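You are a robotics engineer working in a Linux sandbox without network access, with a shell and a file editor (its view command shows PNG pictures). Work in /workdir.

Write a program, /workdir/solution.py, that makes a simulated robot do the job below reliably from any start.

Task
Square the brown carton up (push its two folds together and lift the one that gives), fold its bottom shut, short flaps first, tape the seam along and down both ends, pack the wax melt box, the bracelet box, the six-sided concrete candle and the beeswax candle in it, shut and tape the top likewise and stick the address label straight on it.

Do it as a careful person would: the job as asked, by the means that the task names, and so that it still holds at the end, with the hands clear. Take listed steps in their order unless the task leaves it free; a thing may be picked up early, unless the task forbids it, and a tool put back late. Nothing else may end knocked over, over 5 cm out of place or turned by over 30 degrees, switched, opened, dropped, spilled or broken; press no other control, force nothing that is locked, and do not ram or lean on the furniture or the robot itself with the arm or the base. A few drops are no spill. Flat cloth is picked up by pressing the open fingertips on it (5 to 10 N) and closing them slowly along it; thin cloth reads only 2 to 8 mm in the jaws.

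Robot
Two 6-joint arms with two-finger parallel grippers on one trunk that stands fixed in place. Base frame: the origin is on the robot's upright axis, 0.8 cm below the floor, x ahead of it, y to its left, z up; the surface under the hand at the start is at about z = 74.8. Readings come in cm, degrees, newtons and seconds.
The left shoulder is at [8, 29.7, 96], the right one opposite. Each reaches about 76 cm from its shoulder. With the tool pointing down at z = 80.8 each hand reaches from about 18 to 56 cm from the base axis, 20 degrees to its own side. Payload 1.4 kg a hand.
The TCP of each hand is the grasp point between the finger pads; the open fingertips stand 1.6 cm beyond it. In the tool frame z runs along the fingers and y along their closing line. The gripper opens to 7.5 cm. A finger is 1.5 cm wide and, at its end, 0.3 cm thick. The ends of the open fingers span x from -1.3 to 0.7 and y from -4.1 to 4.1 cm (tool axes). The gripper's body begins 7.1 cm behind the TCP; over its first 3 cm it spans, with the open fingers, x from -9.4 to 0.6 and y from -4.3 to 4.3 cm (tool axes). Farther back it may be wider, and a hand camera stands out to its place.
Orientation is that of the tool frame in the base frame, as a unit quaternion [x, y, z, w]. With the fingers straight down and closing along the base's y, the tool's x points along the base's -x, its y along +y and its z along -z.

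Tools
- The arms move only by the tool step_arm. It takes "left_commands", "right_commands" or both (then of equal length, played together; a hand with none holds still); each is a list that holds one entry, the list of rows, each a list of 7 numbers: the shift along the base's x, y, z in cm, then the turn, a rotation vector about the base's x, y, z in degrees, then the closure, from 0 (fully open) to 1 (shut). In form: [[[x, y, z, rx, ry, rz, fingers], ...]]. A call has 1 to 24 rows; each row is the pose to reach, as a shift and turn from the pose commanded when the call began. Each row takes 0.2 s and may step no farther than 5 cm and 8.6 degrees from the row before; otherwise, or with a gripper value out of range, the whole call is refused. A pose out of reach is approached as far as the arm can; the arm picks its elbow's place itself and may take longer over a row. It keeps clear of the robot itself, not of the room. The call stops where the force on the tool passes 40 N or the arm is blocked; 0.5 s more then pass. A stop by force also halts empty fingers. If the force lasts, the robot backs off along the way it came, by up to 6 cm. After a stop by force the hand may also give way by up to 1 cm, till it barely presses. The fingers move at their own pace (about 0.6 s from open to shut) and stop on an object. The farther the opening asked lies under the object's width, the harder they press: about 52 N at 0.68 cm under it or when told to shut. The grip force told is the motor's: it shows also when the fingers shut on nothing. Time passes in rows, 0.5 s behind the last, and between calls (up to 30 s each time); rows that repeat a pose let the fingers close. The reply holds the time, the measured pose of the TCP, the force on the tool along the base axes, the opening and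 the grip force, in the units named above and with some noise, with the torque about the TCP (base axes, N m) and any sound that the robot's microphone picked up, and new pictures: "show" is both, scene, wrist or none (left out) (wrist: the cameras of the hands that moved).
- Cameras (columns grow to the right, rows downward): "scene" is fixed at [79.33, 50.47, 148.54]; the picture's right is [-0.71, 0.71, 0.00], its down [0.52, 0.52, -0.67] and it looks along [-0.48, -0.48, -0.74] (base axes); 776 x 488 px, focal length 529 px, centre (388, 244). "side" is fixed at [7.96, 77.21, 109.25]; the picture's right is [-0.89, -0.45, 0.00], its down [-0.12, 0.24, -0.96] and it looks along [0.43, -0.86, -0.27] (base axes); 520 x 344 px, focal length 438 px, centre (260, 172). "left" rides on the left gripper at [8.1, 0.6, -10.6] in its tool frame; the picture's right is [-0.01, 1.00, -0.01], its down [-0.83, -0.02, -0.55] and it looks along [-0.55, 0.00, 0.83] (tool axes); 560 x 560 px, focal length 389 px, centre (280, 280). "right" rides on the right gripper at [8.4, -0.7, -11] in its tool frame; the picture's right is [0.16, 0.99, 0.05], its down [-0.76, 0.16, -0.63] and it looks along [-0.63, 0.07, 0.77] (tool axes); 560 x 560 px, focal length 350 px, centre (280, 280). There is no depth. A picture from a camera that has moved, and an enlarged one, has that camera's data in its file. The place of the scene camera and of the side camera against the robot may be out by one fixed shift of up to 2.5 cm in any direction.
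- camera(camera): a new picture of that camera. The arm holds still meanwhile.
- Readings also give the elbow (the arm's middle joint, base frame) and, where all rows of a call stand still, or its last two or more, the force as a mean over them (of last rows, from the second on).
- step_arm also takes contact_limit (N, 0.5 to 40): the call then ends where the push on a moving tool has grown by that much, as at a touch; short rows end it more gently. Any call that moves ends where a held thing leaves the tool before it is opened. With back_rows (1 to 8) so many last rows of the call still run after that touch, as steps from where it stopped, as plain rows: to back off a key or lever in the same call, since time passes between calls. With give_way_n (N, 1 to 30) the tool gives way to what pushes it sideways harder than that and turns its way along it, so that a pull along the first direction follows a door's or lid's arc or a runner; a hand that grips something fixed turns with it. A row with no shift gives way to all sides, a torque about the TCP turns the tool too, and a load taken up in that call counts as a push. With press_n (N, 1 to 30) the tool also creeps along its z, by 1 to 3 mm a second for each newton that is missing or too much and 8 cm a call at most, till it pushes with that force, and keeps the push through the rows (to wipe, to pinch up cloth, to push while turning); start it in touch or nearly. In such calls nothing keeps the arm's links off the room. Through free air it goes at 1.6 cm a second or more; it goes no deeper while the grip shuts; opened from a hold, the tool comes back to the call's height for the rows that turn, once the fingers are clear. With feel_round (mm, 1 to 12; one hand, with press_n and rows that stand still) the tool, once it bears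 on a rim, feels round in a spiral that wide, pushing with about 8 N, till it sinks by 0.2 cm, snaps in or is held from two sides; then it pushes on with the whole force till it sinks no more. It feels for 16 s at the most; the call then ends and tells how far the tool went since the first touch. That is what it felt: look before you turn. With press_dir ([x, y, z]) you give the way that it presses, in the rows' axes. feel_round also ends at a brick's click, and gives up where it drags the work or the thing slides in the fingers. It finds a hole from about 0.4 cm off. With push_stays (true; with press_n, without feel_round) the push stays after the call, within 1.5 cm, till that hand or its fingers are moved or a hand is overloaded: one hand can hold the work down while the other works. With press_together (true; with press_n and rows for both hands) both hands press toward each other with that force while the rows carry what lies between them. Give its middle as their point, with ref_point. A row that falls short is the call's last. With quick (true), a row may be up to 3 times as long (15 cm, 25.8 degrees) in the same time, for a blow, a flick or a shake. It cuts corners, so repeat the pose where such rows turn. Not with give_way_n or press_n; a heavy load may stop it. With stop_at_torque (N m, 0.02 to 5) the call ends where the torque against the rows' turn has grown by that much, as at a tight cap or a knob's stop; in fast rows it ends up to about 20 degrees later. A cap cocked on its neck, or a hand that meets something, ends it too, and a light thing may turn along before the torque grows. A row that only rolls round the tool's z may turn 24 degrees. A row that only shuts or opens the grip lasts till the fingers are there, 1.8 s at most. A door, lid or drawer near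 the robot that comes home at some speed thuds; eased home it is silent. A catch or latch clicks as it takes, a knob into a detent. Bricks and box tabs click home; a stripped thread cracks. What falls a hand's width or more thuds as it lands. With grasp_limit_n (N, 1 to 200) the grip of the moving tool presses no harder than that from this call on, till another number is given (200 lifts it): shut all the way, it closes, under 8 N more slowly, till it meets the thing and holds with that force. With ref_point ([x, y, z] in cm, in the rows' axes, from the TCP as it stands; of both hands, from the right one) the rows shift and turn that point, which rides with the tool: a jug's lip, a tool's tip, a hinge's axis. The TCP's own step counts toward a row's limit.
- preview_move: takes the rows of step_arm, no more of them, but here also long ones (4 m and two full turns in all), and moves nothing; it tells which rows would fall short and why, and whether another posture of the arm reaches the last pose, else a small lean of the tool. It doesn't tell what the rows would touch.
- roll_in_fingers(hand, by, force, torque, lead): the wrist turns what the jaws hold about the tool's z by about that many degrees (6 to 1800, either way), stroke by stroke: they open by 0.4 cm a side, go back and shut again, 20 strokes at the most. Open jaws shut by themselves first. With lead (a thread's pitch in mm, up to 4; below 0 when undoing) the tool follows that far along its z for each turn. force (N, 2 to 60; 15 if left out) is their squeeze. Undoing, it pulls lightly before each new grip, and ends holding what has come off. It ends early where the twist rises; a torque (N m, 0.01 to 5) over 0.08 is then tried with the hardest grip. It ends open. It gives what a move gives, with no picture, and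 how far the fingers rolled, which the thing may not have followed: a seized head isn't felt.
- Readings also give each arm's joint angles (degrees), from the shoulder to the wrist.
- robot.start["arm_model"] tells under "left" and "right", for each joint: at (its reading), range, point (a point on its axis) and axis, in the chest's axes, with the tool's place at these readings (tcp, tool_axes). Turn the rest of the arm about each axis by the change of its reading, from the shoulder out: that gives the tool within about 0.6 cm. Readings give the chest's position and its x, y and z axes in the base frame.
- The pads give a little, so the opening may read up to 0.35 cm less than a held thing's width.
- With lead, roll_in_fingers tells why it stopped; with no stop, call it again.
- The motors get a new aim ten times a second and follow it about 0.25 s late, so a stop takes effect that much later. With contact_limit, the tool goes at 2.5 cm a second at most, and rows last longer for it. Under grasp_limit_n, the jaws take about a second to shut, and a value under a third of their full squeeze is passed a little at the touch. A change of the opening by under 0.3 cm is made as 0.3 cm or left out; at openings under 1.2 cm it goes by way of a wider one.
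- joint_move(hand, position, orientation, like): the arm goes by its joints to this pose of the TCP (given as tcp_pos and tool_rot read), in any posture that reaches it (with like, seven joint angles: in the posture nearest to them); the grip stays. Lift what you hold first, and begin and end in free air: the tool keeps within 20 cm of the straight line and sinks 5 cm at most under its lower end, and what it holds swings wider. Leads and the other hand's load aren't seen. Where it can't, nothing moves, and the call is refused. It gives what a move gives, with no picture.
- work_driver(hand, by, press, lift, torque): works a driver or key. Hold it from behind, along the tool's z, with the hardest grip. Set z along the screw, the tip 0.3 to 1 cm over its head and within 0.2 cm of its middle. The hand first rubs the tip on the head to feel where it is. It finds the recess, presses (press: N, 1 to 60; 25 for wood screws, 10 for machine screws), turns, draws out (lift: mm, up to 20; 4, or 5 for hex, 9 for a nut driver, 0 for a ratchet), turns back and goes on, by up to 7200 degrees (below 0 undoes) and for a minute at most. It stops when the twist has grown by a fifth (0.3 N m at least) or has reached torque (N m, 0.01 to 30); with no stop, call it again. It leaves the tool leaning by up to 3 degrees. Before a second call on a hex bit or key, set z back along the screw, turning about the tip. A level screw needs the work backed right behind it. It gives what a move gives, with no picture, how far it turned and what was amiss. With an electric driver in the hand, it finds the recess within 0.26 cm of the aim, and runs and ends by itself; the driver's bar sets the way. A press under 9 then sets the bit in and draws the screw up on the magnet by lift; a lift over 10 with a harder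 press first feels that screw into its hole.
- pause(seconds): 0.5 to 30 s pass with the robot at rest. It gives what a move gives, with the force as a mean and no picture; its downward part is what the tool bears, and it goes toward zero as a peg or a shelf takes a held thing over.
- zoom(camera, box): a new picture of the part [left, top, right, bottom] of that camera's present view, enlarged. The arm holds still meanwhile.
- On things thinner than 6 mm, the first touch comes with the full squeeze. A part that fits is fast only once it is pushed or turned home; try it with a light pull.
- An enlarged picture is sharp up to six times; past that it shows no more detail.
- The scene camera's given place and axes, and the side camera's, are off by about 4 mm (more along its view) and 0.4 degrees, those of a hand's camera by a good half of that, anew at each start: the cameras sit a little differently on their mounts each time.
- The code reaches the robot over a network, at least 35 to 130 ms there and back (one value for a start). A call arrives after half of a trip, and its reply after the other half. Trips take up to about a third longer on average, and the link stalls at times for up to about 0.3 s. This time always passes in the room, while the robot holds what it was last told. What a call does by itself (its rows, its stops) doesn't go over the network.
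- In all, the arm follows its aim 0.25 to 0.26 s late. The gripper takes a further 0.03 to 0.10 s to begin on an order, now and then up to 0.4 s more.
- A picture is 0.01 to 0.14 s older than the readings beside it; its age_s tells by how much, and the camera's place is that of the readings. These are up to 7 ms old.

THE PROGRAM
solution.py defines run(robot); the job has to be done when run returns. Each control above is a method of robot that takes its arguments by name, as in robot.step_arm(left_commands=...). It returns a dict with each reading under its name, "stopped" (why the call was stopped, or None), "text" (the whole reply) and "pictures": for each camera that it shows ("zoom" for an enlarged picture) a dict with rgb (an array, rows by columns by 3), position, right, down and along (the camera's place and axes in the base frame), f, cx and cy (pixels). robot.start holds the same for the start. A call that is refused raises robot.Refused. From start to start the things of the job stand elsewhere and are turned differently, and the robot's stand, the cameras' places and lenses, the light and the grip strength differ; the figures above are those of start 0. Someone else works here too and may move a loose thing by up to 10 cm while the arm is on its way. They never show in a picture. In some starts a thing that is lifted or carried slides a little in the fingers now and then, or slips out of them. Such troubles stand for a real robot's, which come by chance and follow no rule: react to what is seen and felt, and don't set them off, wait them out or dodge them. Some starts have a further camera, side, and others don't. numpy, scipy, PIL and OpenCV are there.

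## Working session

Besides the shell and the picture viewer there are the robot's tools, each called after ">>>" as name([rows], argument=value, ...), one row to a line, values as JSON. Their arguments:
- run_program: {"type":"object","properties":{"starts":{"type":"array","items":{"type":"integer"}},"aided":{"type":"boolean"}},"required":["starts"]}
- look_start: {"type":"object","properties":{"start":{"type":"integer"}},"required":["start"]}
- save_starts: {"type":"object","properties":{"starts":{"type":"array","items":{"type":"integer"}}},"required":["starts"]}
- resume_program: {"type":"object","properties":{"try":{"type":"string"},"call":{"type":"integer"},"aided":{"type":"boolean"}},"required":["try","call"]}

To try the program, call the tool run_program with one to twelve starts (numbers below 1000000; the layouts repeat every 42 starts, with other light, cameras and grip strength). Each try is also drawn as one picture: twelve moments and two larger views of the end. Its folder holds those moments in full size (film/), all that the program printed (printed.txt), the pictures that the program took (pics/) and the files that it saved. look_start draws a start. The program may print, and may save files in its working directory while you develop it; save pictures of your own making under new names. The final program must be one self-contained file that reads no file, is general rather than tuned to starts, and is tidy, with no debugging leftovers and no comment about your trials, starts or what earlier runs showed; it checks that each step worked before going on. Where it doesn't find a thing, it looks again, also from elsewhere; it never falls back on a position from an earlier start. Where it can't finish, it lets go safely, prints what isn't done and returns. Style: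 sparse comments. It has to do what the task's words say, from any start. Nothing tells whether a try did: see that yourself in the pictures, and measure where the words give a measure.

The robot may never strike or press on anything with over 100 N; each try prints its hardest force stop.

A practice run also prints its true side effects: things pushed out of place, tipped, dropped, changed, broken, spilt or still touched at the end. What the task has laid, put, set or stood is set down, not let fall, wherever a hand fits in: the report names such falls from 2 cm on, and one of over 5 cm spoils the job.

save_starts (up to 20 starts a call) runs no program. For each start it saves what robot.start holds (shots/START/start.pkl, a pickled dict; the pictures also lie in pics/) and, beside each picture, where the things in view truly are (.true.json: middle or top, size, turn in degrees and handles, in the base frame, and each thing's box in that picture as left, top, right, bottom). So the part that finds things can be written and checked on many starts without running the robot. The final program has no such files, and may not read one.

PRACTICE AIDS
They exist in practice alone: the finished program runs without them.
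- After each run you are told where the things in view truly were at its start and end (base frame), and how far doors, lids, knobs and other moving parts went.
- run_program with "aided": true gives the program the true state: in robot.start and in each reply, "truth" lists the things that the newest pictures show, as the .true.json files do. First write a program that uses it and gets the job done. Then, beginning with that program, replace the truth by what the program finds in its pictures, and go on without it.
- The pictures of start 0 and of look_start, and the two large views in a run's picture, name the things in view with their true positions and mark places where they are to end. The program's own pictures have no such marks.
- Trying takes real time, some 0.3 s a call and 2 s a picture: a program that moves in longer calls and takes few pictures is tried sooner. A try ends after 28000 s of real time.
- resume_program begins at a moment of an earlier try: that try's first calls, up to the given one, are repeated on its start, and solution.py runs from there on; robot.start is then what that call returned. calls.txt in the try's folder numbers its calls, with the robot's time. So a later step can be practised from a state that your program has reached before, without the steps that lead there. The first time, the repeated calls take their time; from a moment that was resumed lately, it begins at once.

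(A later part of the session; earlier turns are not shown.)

```bash
cd /workdir && wc -l src/*.py && cat dev/b.sh
```

```text
  147 src/a_geo.py
  273 src/b_vis.py
   90 src/c_models.py
  277 src/d_rig.py
  208 src/e_survey.py
  190 src/f_goods.py
  398 src/g_carton.py
  104 src/h_tape.py
  178 src/i_pack.py
    5 src/y_run.py
 1870 total
#!/bin/bash
# b.sh LAST : dev build; b.sh final : clean build
cd /workdir; cat src/[a-z]_*.py > solution.py
if [ "$1" = final ]; then sed -i '/^ *log(.*)$/d' solution.py; else cat dev/h.py $2 >> solution.py; echo "LAST = ${1:-99}" >> solution.py; fi
python3 -m py_compile solution.py; python3 -m pyflakes solution.py 2>/dev/null | grep -v "imported but\|redefinition"; wc -l solution.py
```

```bash
cd /workdir && cat src/a_geo.py src/b_vis.py src/c_models.py
```

```text
"""Sets up, packs, tapes and labels a folding carton with two arms. Units: cm, degrees, N."""
import re
from collections import namedtuple
from functools import partial

import cv2
import numpy as np
from scipy.optimize import least_squares
from scipy.sparse.csgraph import shortest_path
from scipy.spatial import KDTree
from scipy.spatial.distance import cdist
from scipy.spatial.transform import Rotation

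X, Y, Z = np.eye(3)
ZERO = np.zeros(3)
norm = np.linalg.norm


class Failed(Exception):
    """A step did not work out."""


# ---------------------------------------------------------------- geometry

def vec(*values):
    return np.array(values if len(values) > 1 else values[0], float)


def unit(v):
    return v / norm(v, axis=-1, keepdims=True)


def dot(a, b):
    return (a * b).sum(-1)


def cos(angle):
    return np.cos(np.radians(angle))


def sin(angle):
    return np.sin(np.radians(angle))


def wrap(angle, period=360):
    return (angle + period / 2) % period - period / 2


def toward(angle):
    return np.stack([cos(angle), sin(angle), 0 * cos(angle)], -1)


def heading(v):
    return np.degrees(np.arctan2(v[..., 1], v[..., 0]))


def turn(rotvec):
    return Rotation.from_rotvec(rotvec.reshape(-1, 3), degrees=True).as_matrix().reshape(*rotvec.shape, 3)


def turn_of(R):
    return Rotation.from_matrix(R).as_rotvec(degrees=True)


def spin(angle):
    return turn(np.multiply.outer(angle, Z))


def frame(z, y):
    z, y = np.broadcast_arrays(unit(z), y)
    y = unit(y - z * dot(y, z)[..., None])
    return np.stack([np.cross(y, z), y, z], -1)


def leaning(tilt, direction, roll):
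    """Fingers down, then swung by tilt toward direction; the camera trails the roll heading."""
    return turn(vec(tilt)[..., None] * toward(direction - 90)) @ spin(roll) @ frame(-Z, Y)


def grid(*axes):
    return [values.ravel() for values in np.meshgrid(*map(vec, axes))]


# ---------------------------------------------------------------- arm model

TIP = 1.6 * Z
UPPER_ARM, FOREARM, FOREARM_BEND = 26.4, np.hypot(24.5, 6), np.degrees(np.arctan2(6, 24.5))
JOINT_LOW, JOINT_HIGH = vec(-110, -42, 28, -85, 5, -115), vec(100, 115, 152, 85, 175, 115)
JOINT_STIFFNESS = vec(280, 200, 200, 14, 14, 11) * np.radians(100)


def shoulder(side):
    return vec(6, 30 * side, 96)


def inverse(side, p, R):
    """Joint angles for one or many poses; beyond the arm's reach the elbow's angle goes on falling."""
    x, y, z = R[..., 0], R[..., 1], R[..., 2]
    wrist = p - 4.4 * x - 16.63 * z - shoulder(side)
    swing = heading(wrist)
    out, across = toward(swing), toward(swing + 90)
    pitch = (np.degrees(np.arctan2(dot(z, out), z[..., 2])) + 45) % 360 - 45
    up = np.cross(sin(pitch)[..., None] * out + cos(pitch)[..., None] * Z, across)
    reach, rise = dot(wrist, out) - 2 - 7.4 * sin(pitch), wrist[..., 2] - 7.4 * cos(pitch)
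    straight = (reach ** 2 + rise ** 2 - UPPER_ARM ** 2 - FOREARM ** 2) / (2 * UPPER_ARM * FOREARM)
    bend = np.degrees(np.arccos(np.clip(straight, -1, 1))) - 30 * np.maximum(straight - 1, 0)
    lift = np.degrees(np.arctan2(reach, rise) - np.arctan2(FOREARM * sin(bend), UPPER_ARM + FOREARM * cos(bend)))
    elbow = bend + FOREARM_BEND
    return np.stack([-side * swing, lift, elbow, pitch - lift - elbow,
                     90 + side * np.degrees(np.arcsin(np.clip(dot(z, across), -1, 1))),
                     -side * np.degrees(np.arctan2(dot(y, up), -dot(x, up)))], -1)


def margin(q):
    """How many degrees the joints stay from their ends."""
    return np.minimum(q - JOINT_LOW, JOINT_HIGH - q).min(-1)


def skeleton(side, q):
    """The TCP, the tool's orientation, and the wrist motor, knuckle, elbow and root of the arm."""
    out, across = toward(-side * q[..., 0]), toward(90 - side * q[..., 0])
    lift, bend, flex, yaw, roll = (q[..., i, None] for i in range(1, 6))
    pitch, yaw, roll = lift + bend + flex, side * (yaw - 90), -side * roll

    def along(angle):
        return sin(angle) * out + cos(angle) * Z

    root = shoulder(side) + 2 * out
    elbow = root + UPPER_ARM * along(lift)
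    knuckle = elbow + FOREARM * along(lift + bend - FOREARM_BEND)
    wrist, up = knuckle + 7.4 * along(pitch), along(pitch - 90)
    z, level = along(pitch) * cos(yaw) + across * sin(yaw), across * cos(yaw) - along(pitch) * sin(yaw)
    x, y = level * sin(roll) - up * cos(roll), level * cos(roll) + up * sin(roll)
    return wrist + 4.4 * x + 16.63 * z, np.stack([x, y, z], -1), (wrist + 4.5 * up, knuckle, elbow, root)


def hand_balls(opening):
    """Spheres (x, y, z, radius) in the tool frame that cover the fingers, body and camera."""
    balls = [(x, side * (opening / 2 + r), z, r)
             for side in (-1, 1)
             for z, back, r in ((1.3, -1.1, .25), (0, -2.1, .5), (-1.5, -3, .75), (-3, -4.4, 1), (-4.6, -7, 1.15))
             for x in np.linspace(back, .6 - r, 2 + int(-back / 2))]
    balls += [(x, y, -6.7, 1.5) for x in (-8.4, -5.9, -3.4, -.9)
              for y in np.linspace(-1, 1, 4) * max(2.7, opening / 2 + 1.2)]
    balls += [(-4.4, 0, z, 2.9) for z in (-10, -13, -16, -19)]
    balls += [(x, 0, -12, .6) for x in (0, 2, 4, 6)] + [(8.5, 0, -11.5, 1.9)]
    return vec(balls)


# ---------------------------------------------------------------- shapes
# A shape is a list of convex prisms, each given as its two rings of corners.

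def prism(ring, rise):
    return np.stack([ring, ring + rise])


def block(corner, a, b, c):
    return prism(vec(corner, corner + a, corner + a + b, corner + b), c)


def cuboid(x0, x1, y0, y1, z0, z1):
    return block(vec(x0, y0, z0), (x1 - x0) * X, (y1 - y0) * Y, (z1 - z0) * Z)


def column(x, y, radius, z0, z1, sides=20):
    return prism(vec(x, y, z0) + radius * toward(np.arange(sides) * 360 / sides), (z1 - z0) * Z)


def placed(shape, origin, R):
    return [solid @ R.T + origin for solid in shape]


def planes(solid):
    """Outward normals and offsets of the side faces, then of both ends."""
    low, high = solid
    sides = np.roll(low, -1, 0) - low
    end = np.cross(sides[0], sides[1])
    normals = unit(np.vstack([np.cross(sides, high - low), end, end]))
    anchors = np.vstack([low, low[0], high[0]])
    normals *= np.sign(dot(normals, anchors - solid.mean((0, 1))))[:, None]
    return normals, dot(normals, anchors)


def hidden(points, eye, shape):
    rays = eye - points
    covered = np.zeros(len(points), bool)
    for solid in shape:
        normals, offsets = planes(solid)
        rate = rays @ normals.T + 1e-12
        t = (offsets - .02 - points @ normals.T) / rate
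        covered |= np.where(rate < 0, t, 0).max(1) < np.where(rate > 0, t, 1).min(1)
    return covered


def clearance(centres, radii, shape, most=4.):
    """The gap between each set of spheres and a shape, as far as it is under the most."""
    gaps = np.full(centres.shape[:-1], most + 9)
    for solid in shape:
        low, high = solid.min((0, 1)), solid.max((0, 1))
        near = (abs(centres - (low + high) / 2) - (high - low) / 2).max(-1) < radii + most
        if near.any():
            normals, offsets = planes(solid)
            beyond = centres[near] @ normals.T - offsets
            side, end = beyond[:, :-2].max(1), beyond[:, -2:].max(1)
            gaps[near] = np.minimum(gaps[near], np.where(np.minimum(side, end) > 0, np.hypot(side, end), beyond.max(1)))
    return np.minimum((gaps - radii).min(-1), most)


def corners(shape):
    return np.vstack([solid.reshape(-1, 3) for solid in shape])


def outline(shape, eye, spacing, screens=()):
    """Samples on the edges seen from the eye, as corner, corner and fraction between them."""
    pairs, base = [], 0
    for solid in shape:
        n = solid.shape[1]
        normals, offsets = planes(solid)
        seen = normals @ eye > offsets
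        sides, before = seen[:n], np.roll(seen[:n], 1)
        k = base + np.arange(n)
        ring = np.c_[k, np.roll(k, -1)]
        pairs.append(ring[sides | seen[n + 1]] + n)
        if norm(solid[1, 0] - solid[0, 0]) > .1:
            pairs += [ring[sides | seen[n]], np.c_[k, k + n][sides ^ before if n > 8 else sides | before]]
        base += 2 * n
    i, j = np.vstack(pairs).T
    V = corners(shape)
    counts = np.round(norm(V[i] - V[j], axis=1) / spacing + .1).astype(int)
    t = np.concatenate([(np.arange(n) + .5) / max(n, 1) for n in counts])[:, None]
    i, j = np.repeat(i, counts), np.repeat(j, counts)
    keep = ~hidden(V[i] + t * (V[j] - V[i]), eye, [*shape, *screens])
    return i[keep], j[keep], t[keep]


# ---------------------------------------------------------------- pictures

BINS = 16
Fit = namedtuple('Fit', 'evidence x places')


def edge_maps(rgb):
    """Strength (0 to 1) of straight edges at each pixel, for each direction."""
    r, g, b = cv2.split(cv2.GaussianBlur(np.log(rgb.astype(np.float32) + 12), (0, 0), .8))
    image = cv2.merge([(r + g + b) / 3, 1.5 * (r - g), g - b])
    dx, dy = (cv2.Sobel(image, -1, *order, scale=1 / 8) for order in ((1, 0), (0, 1)))
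    v, u = np.mgrid[-5:6, -5:6]
    maps = []
    for angle in np.arange(BINS) * 180 / BINS:
        c, s = float(cos(angle)), float(sin(angle))
        line = np.maximum(0, 1 - abs(v * c - u * s)) * (abs(u * c + v * s) < 5.6)
        across = cv2.filter2D(dy * c - dx * s, -1, line / line.sum())
        sharp = across * (across - cv2.GaussianBlur(across, (0, 0), 2.5))
        maps.append(cv2.transform(sharp, np.ones((1, 3), np.float32)))
    maps = np.maximum(maps, 0)
    grain = 8 * float(np.median(maps[:, ::8, ::8])) + 3e-5
    peak = cv2.dilate(maps.max(0), np.ones((3, 3)))
    return maps / (.93 * peak + .07 * cv2.dilate(peak, np.ones((9, 9))) + grain)


def twisted(place, twist):
    return place[0] + twist[:3], turn(twist[3:]) @ place[1]


class View:
    """A picture with its camera's place, which is uncertain by a twist (shift, turn) of the given spread."""

    def __init__(self, picture, place, spread, balls):
        self.rgb, self.f = picture['rgb'], picture['f']
        self.centre = vec(picture['cx'], picture['cy']) - .5
        self.spread, self.blurred = spread, {}
        self.put(place)
        free = np.zeros(self.rgb.shape[:2], np.uint8)
        free[3:-3, 3:-3] = 1
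        for centres, radii in balls:
            for d, radius in zip((centres - self.eye) @ self.R, radii):
                if d[2] > radius / 2 + .5:
                    u, v = np.clip(self.centre + self.f * d[:2] / d[2], -9999, 9999).astype(int)
                    cv2.circle(free, (int(u), int(v)), int(self.f * radius / d[2]), 0, -1)
        self.free = free > 0
        self.edges = np.uint8(255 * edge_maps(self.rgb)) * free

    def put(self, place):
        self.place = self.eye, self.R = place

    def twist(self, twist):
        self.eye, self.R = twisted(self.place, twist)

    def project(self, points):
        d = (points - self.eye) @ self.R
        return self.centre + self.f * d[..., :2] / np.maximum(d[..., 2:], 1)

    def ground(self, pixels, z):
        """Where the rays through the pixels meet the level z."""
        rays = (pixels - self.centre) / self.f @ self.R[:, :2].T + self.R[:, 2]
        return self.eye + rays * (z - self.eye[2]) / np.minimum(rays[..., 2:], -1e-3)

    def scale(self, point):
        return self.f / max(norm(point - self.eye), 1)

    def index(self, pixels):
        rows, columns = self.rgb.shape[:2]
        return (np.clip(pixels[..., 1] + .5, 0, rows - 1).astype(int),
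                np.clip(pixels[..., 0] + .5, 0, columns - 1).astype(int))

    def strokes(self, points, directions):
        """Pixel, normal and direction bin of short pieces of edge."""
        pixels = self.project(points)
        angle = heading(self.project(points + .1 * unit(directions)) - pixels)
        return pixels, toward(angle + 90)[..., :2], np.round(angle * BINS / 180).astype(int) % BINS

    def samples(self, shape, screens=(), pixels=9):
        spacing = max(pixels / self.scale(shape[0].mean((0, 1))), .4)
        return outline(shape, self.eye, spacing, screens)

    def rough_support(self, shape, shifts, step):
        """Tolerant edge evidence for the shape under each of many shifts."""
        V = corners(shape)
        if not self.free[self.index(self.project(V[::3] + shifts[::7, None]))].any():
            return np.zeros(len(shifts))
        i, j, t = self.samples(shape, pixels=14)
        points = V[i] + t * (V[j] - V[i])
        bins = self.strokes(points, V[j] - V[i])[2]
        cell = int(np.clip(step * self.scale(V.mean(0)) / 3 + 1, 2, 6))
        if cell not in self.blurred:
            size = (3 * cell - 1 | 1,) * 2
            maps = vec([cv2.blur(cv2.dilate(e, np.ones(size)), size)[::cell, ::cell] for e in self.edges]) / 255
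            self.blurred[cell] = np.float16((maps - .7 * maps.mean(0) - .1) * self.free[::cell, ::cell])
        rows, columns = self.index(self.project(points + shifts[:, None]) + (cell - 1) / 2)
        return self.blurred[cell][bins, rows // cell, columns // cell].sum(1, float)

    def support(self, shape, screens=()):
        """Edge strength found on each visible piece of the shape's outline."""
        i, j, t = self.samples(shape, screens)
        V = corners(shape)
        pixels, normals, bins = self.strokes(V[i] + t * (V[j] - V[i]), V[j] - V[i])
        near = pixels[:, None] + normals[:, None] * np.linspace(-1.2, 1.2, 3)[:, None]
        return self.edges[(bins[:, None], *self.index(near))].max(1, initial=0)[self.free[self.index(pixels)]] / 255

    def pulls(self, V, dV, samples, window):
        """Weighted equations that draw an outline to the edges within about window cm of it."""
        i, j, t = samples
        points = V[i] + t * (V[j] - V[i])
        pixels, normals, bins = self.strokes(points, V[j] - V[i])
        scale = self.scale(V.mean(0))
        width = max(window * scale, 1.3)
        steps = np.arange(-int(2.5 * width), int(2.5 * width) + 1)
        near = self.index(pixels[:, None] + normals[:, None] * steps[:, None])
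        votes = (self.edges[(bins[:, None], *near)] / 255) ** 2 * np.exp(-.5 * (steps / width) ** 2)
        mass = votes.sum(1) + 1e-9
        offset = votes @ steps / mass
        weight = np.sqrt(mass / (mass + .4) * self.free[self.index(pixels)]) / np.hypot(.25 * scale, width)
        slope = np.stack([dot(self.project(points + .01 * e) - pixels, normals) * 100 for e in np.eye(3)], -1)
        by_shape = dot(dV[:, i] + t * (dV[:, j] - dV[:, i]), slope).T
        by_twist = -np.c_[slope, np.radians(np.cross(points - self.eye, slope))]
        return by_shape * weight[:, None], by_twist * weight[:, None], offset * weight


def evidence(shape, views, screens=()):
    """Mean edge strength on the outline, drawn toward nothing where little of it is in view."""
    support = np.concatenate([view.support(shape, screens) for view in views])
    return support.sum() / (len(support) + 10)


def search(model, guess, reach, yaws, views, step=1., count=4):
    """The best few placements (x, y and yaw) of a model within reach of the guess."""
    tiles = np.ceil(np.broadcast_to(reach, 2) / 7).astype(int)
    half = reach / tiles
    shifts = vec([(x, y, 0) for x in np.arange(-half[0], half[0], step) for y in np.arange(-half[1], half[1], step)])
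    found = []
    for tile in np.ndindex(*tiles):
        for yaw in yaws:
            x = vec(guess)
            x[:2] += (2 * vec(tile) + 1 - tiles) * half + step / 2
            x[3] += yaw
            shape = model(x)
            scores = sum(view.rough_support(shape, shifts, step) for view in views)
            x[:3] += shifts[scores.argmax()]
            found.append((scores.max(), x))
    for view in views:
        view.blurred.clear()
    best = []
    for _, x in sorted(found, key=lambda item: -item[0]):
        if len(best) < count and all(norm(x[:2] - other[:2]) > 2 * step or abs(x[3] - other[3]) > 25 for other in best):
            best.append(x)
    return best


def fit(model, guess, spread, views, window=1., screens=(), slack=1.):
    """Refines a model's parameters together with the places of the cameras."""
    free = np.diag(vec(spread))[np.flatnonzero(spread)]
    n = len(free)
    state = np.zeros(n + 6 * len(views))
    for width in np.geomspace(window, .1, 5):
        x = guess + state[:n] @ free
        shape = model(x)
        V = corners(shape)
        dV = vec([100 * (corners(model(x + .01 * d)) - V) for d in free]).reshape(n, len(V), 3)
        samples = [view.samples(shape, screens) for view in views]
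        for _ in range(3):
            H, g = np.eye(len(state)), -state
            for k, view in enumerate(views):
                by_shape, by_twist, offsets = view.pulls(V, dV, samples[k], width)
                J = np.zeros((len(offsets), len(state)))
                J[:, :n], J[:, n + 6 * k:n + 6 * k + 6] = by_shape, by_twist * view.spread * slack
                H, g = H + J.T @ J, g + J.T @ offsets
            change = np.linalg.solve(H, g)
            state += change
            V = V + np.tensordot(change[:n], dV, 1)
            for view, twist in zip(views, state[n:].reshape(-1, 6)):
                view.twist(view.spread * slack * twist)
    x = guess + state[:n] @ free
    result = Fit(evidence(model(x), views, screens), x, [(view.eye, view.R) for view in views])
    for view in views:
        view.put(view.place)
    return result


def best_fit(model, guesses, spread, views, **options):
    return max((fit(model, x, spread, views, **options) for x in guesses), key=lambda found: found.evidence)


# ---------------------------------------------------------------- the things

LONG, SHORT, TALL, FLAP, BOARD = 21., 15., 10.6, 7.5, .35
FLAT = 2.1
TABLE_DEPTH, TABLE_WIDTH = 69.5, 119.5
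ROLLER, ROLLER_RADIUS = vec(14.15, -5.05, 0), 1.2


def carton_panels(corner, upper, lower):
    """The carton about its middle; flap angles go round from the +y wall, counter-clockwise."""
    skew = toward(corner) * SHORT / 2
    ring = vec(LONG / 2 * X + skew, -LONG / 2 * X + skew, -LONG / 2 * X - skew, LONG / 2 * X - skew)
    shape = []
    for k in range(4):
        start, run = ring[k], ring[(k + 1) % 4] - ring[k]
        along = unit(run)
        inward = np.cross(Z, along)
        rim = TALL / 2 - BOARD * (k % 2)
        shape.append(block(start - rim * Z, run, 2 * rim * Z, -BOARD * inward))
        for up, angle in ((Z, upper[k]), (-Z, lower[k])):
            out, normal = up * cos(angle) + inward * sin(angle), up * sin(angle) - inward * cos(angle)
            shape.append(block(start + rim * up + .25 * along, run - .5 * along, FLAP * out, BOARD * normal))
    return shape


def upright(shape, x):
    """Every model starts with the parameters x, y, z and yaw."""
    return placed(shape, x[:3], spin(x[3]))


def attitude(x):
    return Rotation.from_euler('ZYX', x[3:6], degrees=True).as_matrix()


def rigid(parts, x):
    """Goes on with pitch, roll and scale."""
    return placed(parts, x[:3], attitude(x) * x[6])


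def lying_carton(x):
    """By the wall that it lies on, heading from the left fold to the right one, and its corner angle."""
    middle = BOARD * Z + SHORT / 2 * vec(cos(x[4]), 0, sin(x[4]))
    return upright(placed(carton_panels(x[4], [0] * 4, [0] * 4), middle, turn(90 * X)), x)


def rim_height(x):
    return TALL + FLAP * cos(x[9]) + BOARD * sin(x[9])


def standing_carton(x):
    """Goes on with the corner angle, the four upper flaps and the lower ones."""
    return upright(carton_panels(x[4], x[5:9], [x[9]] * 4), x[:4] + vec(0, 0, rim_height(x) - TALL / 2, 0))


def label_shape(x):
    return upright([cuboid(-5.7, 5.7, -3.8, 3.8, -.03, 0), cuboid(4.25, 5.7, -3.8, 3.8, 0, .01)], x)


def feeder_shape(x):
    return upright([cuboid(-2.4, 8.3, -5.87, 5.87, -7.4, -.25)], x) + label_shape(x)


def table_shape(x):
    return upright([cuboid(0, TABLE_DEPTH, -TABLE_WIDTH / 2, TABLE_WIDTH / 2, -.05, 0)], x)


def furniture_shape(x):
    """The table, and the room that the instruction card at its back may take."""
    return upright([cuboid(0, TABLE_DEPTH, -TABLE_WIDTH / 2, TABLE_WIDTH / 2, -20, 0),
                    prism(vec([45, -40, 0], [68, -40, 0], [68, -40, 29], [58, -40, 29]), 80 * Y)], x)


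def box_parts(length, width, height):
    a, b = length / 2, width / 2
    return [cuboid(-a, a, -b, b, 0, height), cuboid(-.88 * a, .88 * a, -.82 * b, .82 * b, height, height + .01)]


def hex_parts(length, width, height):
    return [column(0, 0, length / 2, 0, height, 6), column(0, 0, .415 * width, height, height + .01, 6)]


def pillar_parts(_, width, height):
    return [column(0, 0, width / 2, 0, height, 16)]


GUN_PARTS = [column(3.7, .87, 5.36, -2.45, 2.35, 24), column(3.7, .87, 3.68, 2.4, 2.45, 20),
             column(3.7, .87, 1.5, 2.7, 2.75, 10), column(*ROLLER[:2], ROLLER_RADIUS, -2.4, 2.5, 10),
             cuboid(-15.1, -2.3, -2.9, -.92, -1.58, 1.25)]
```

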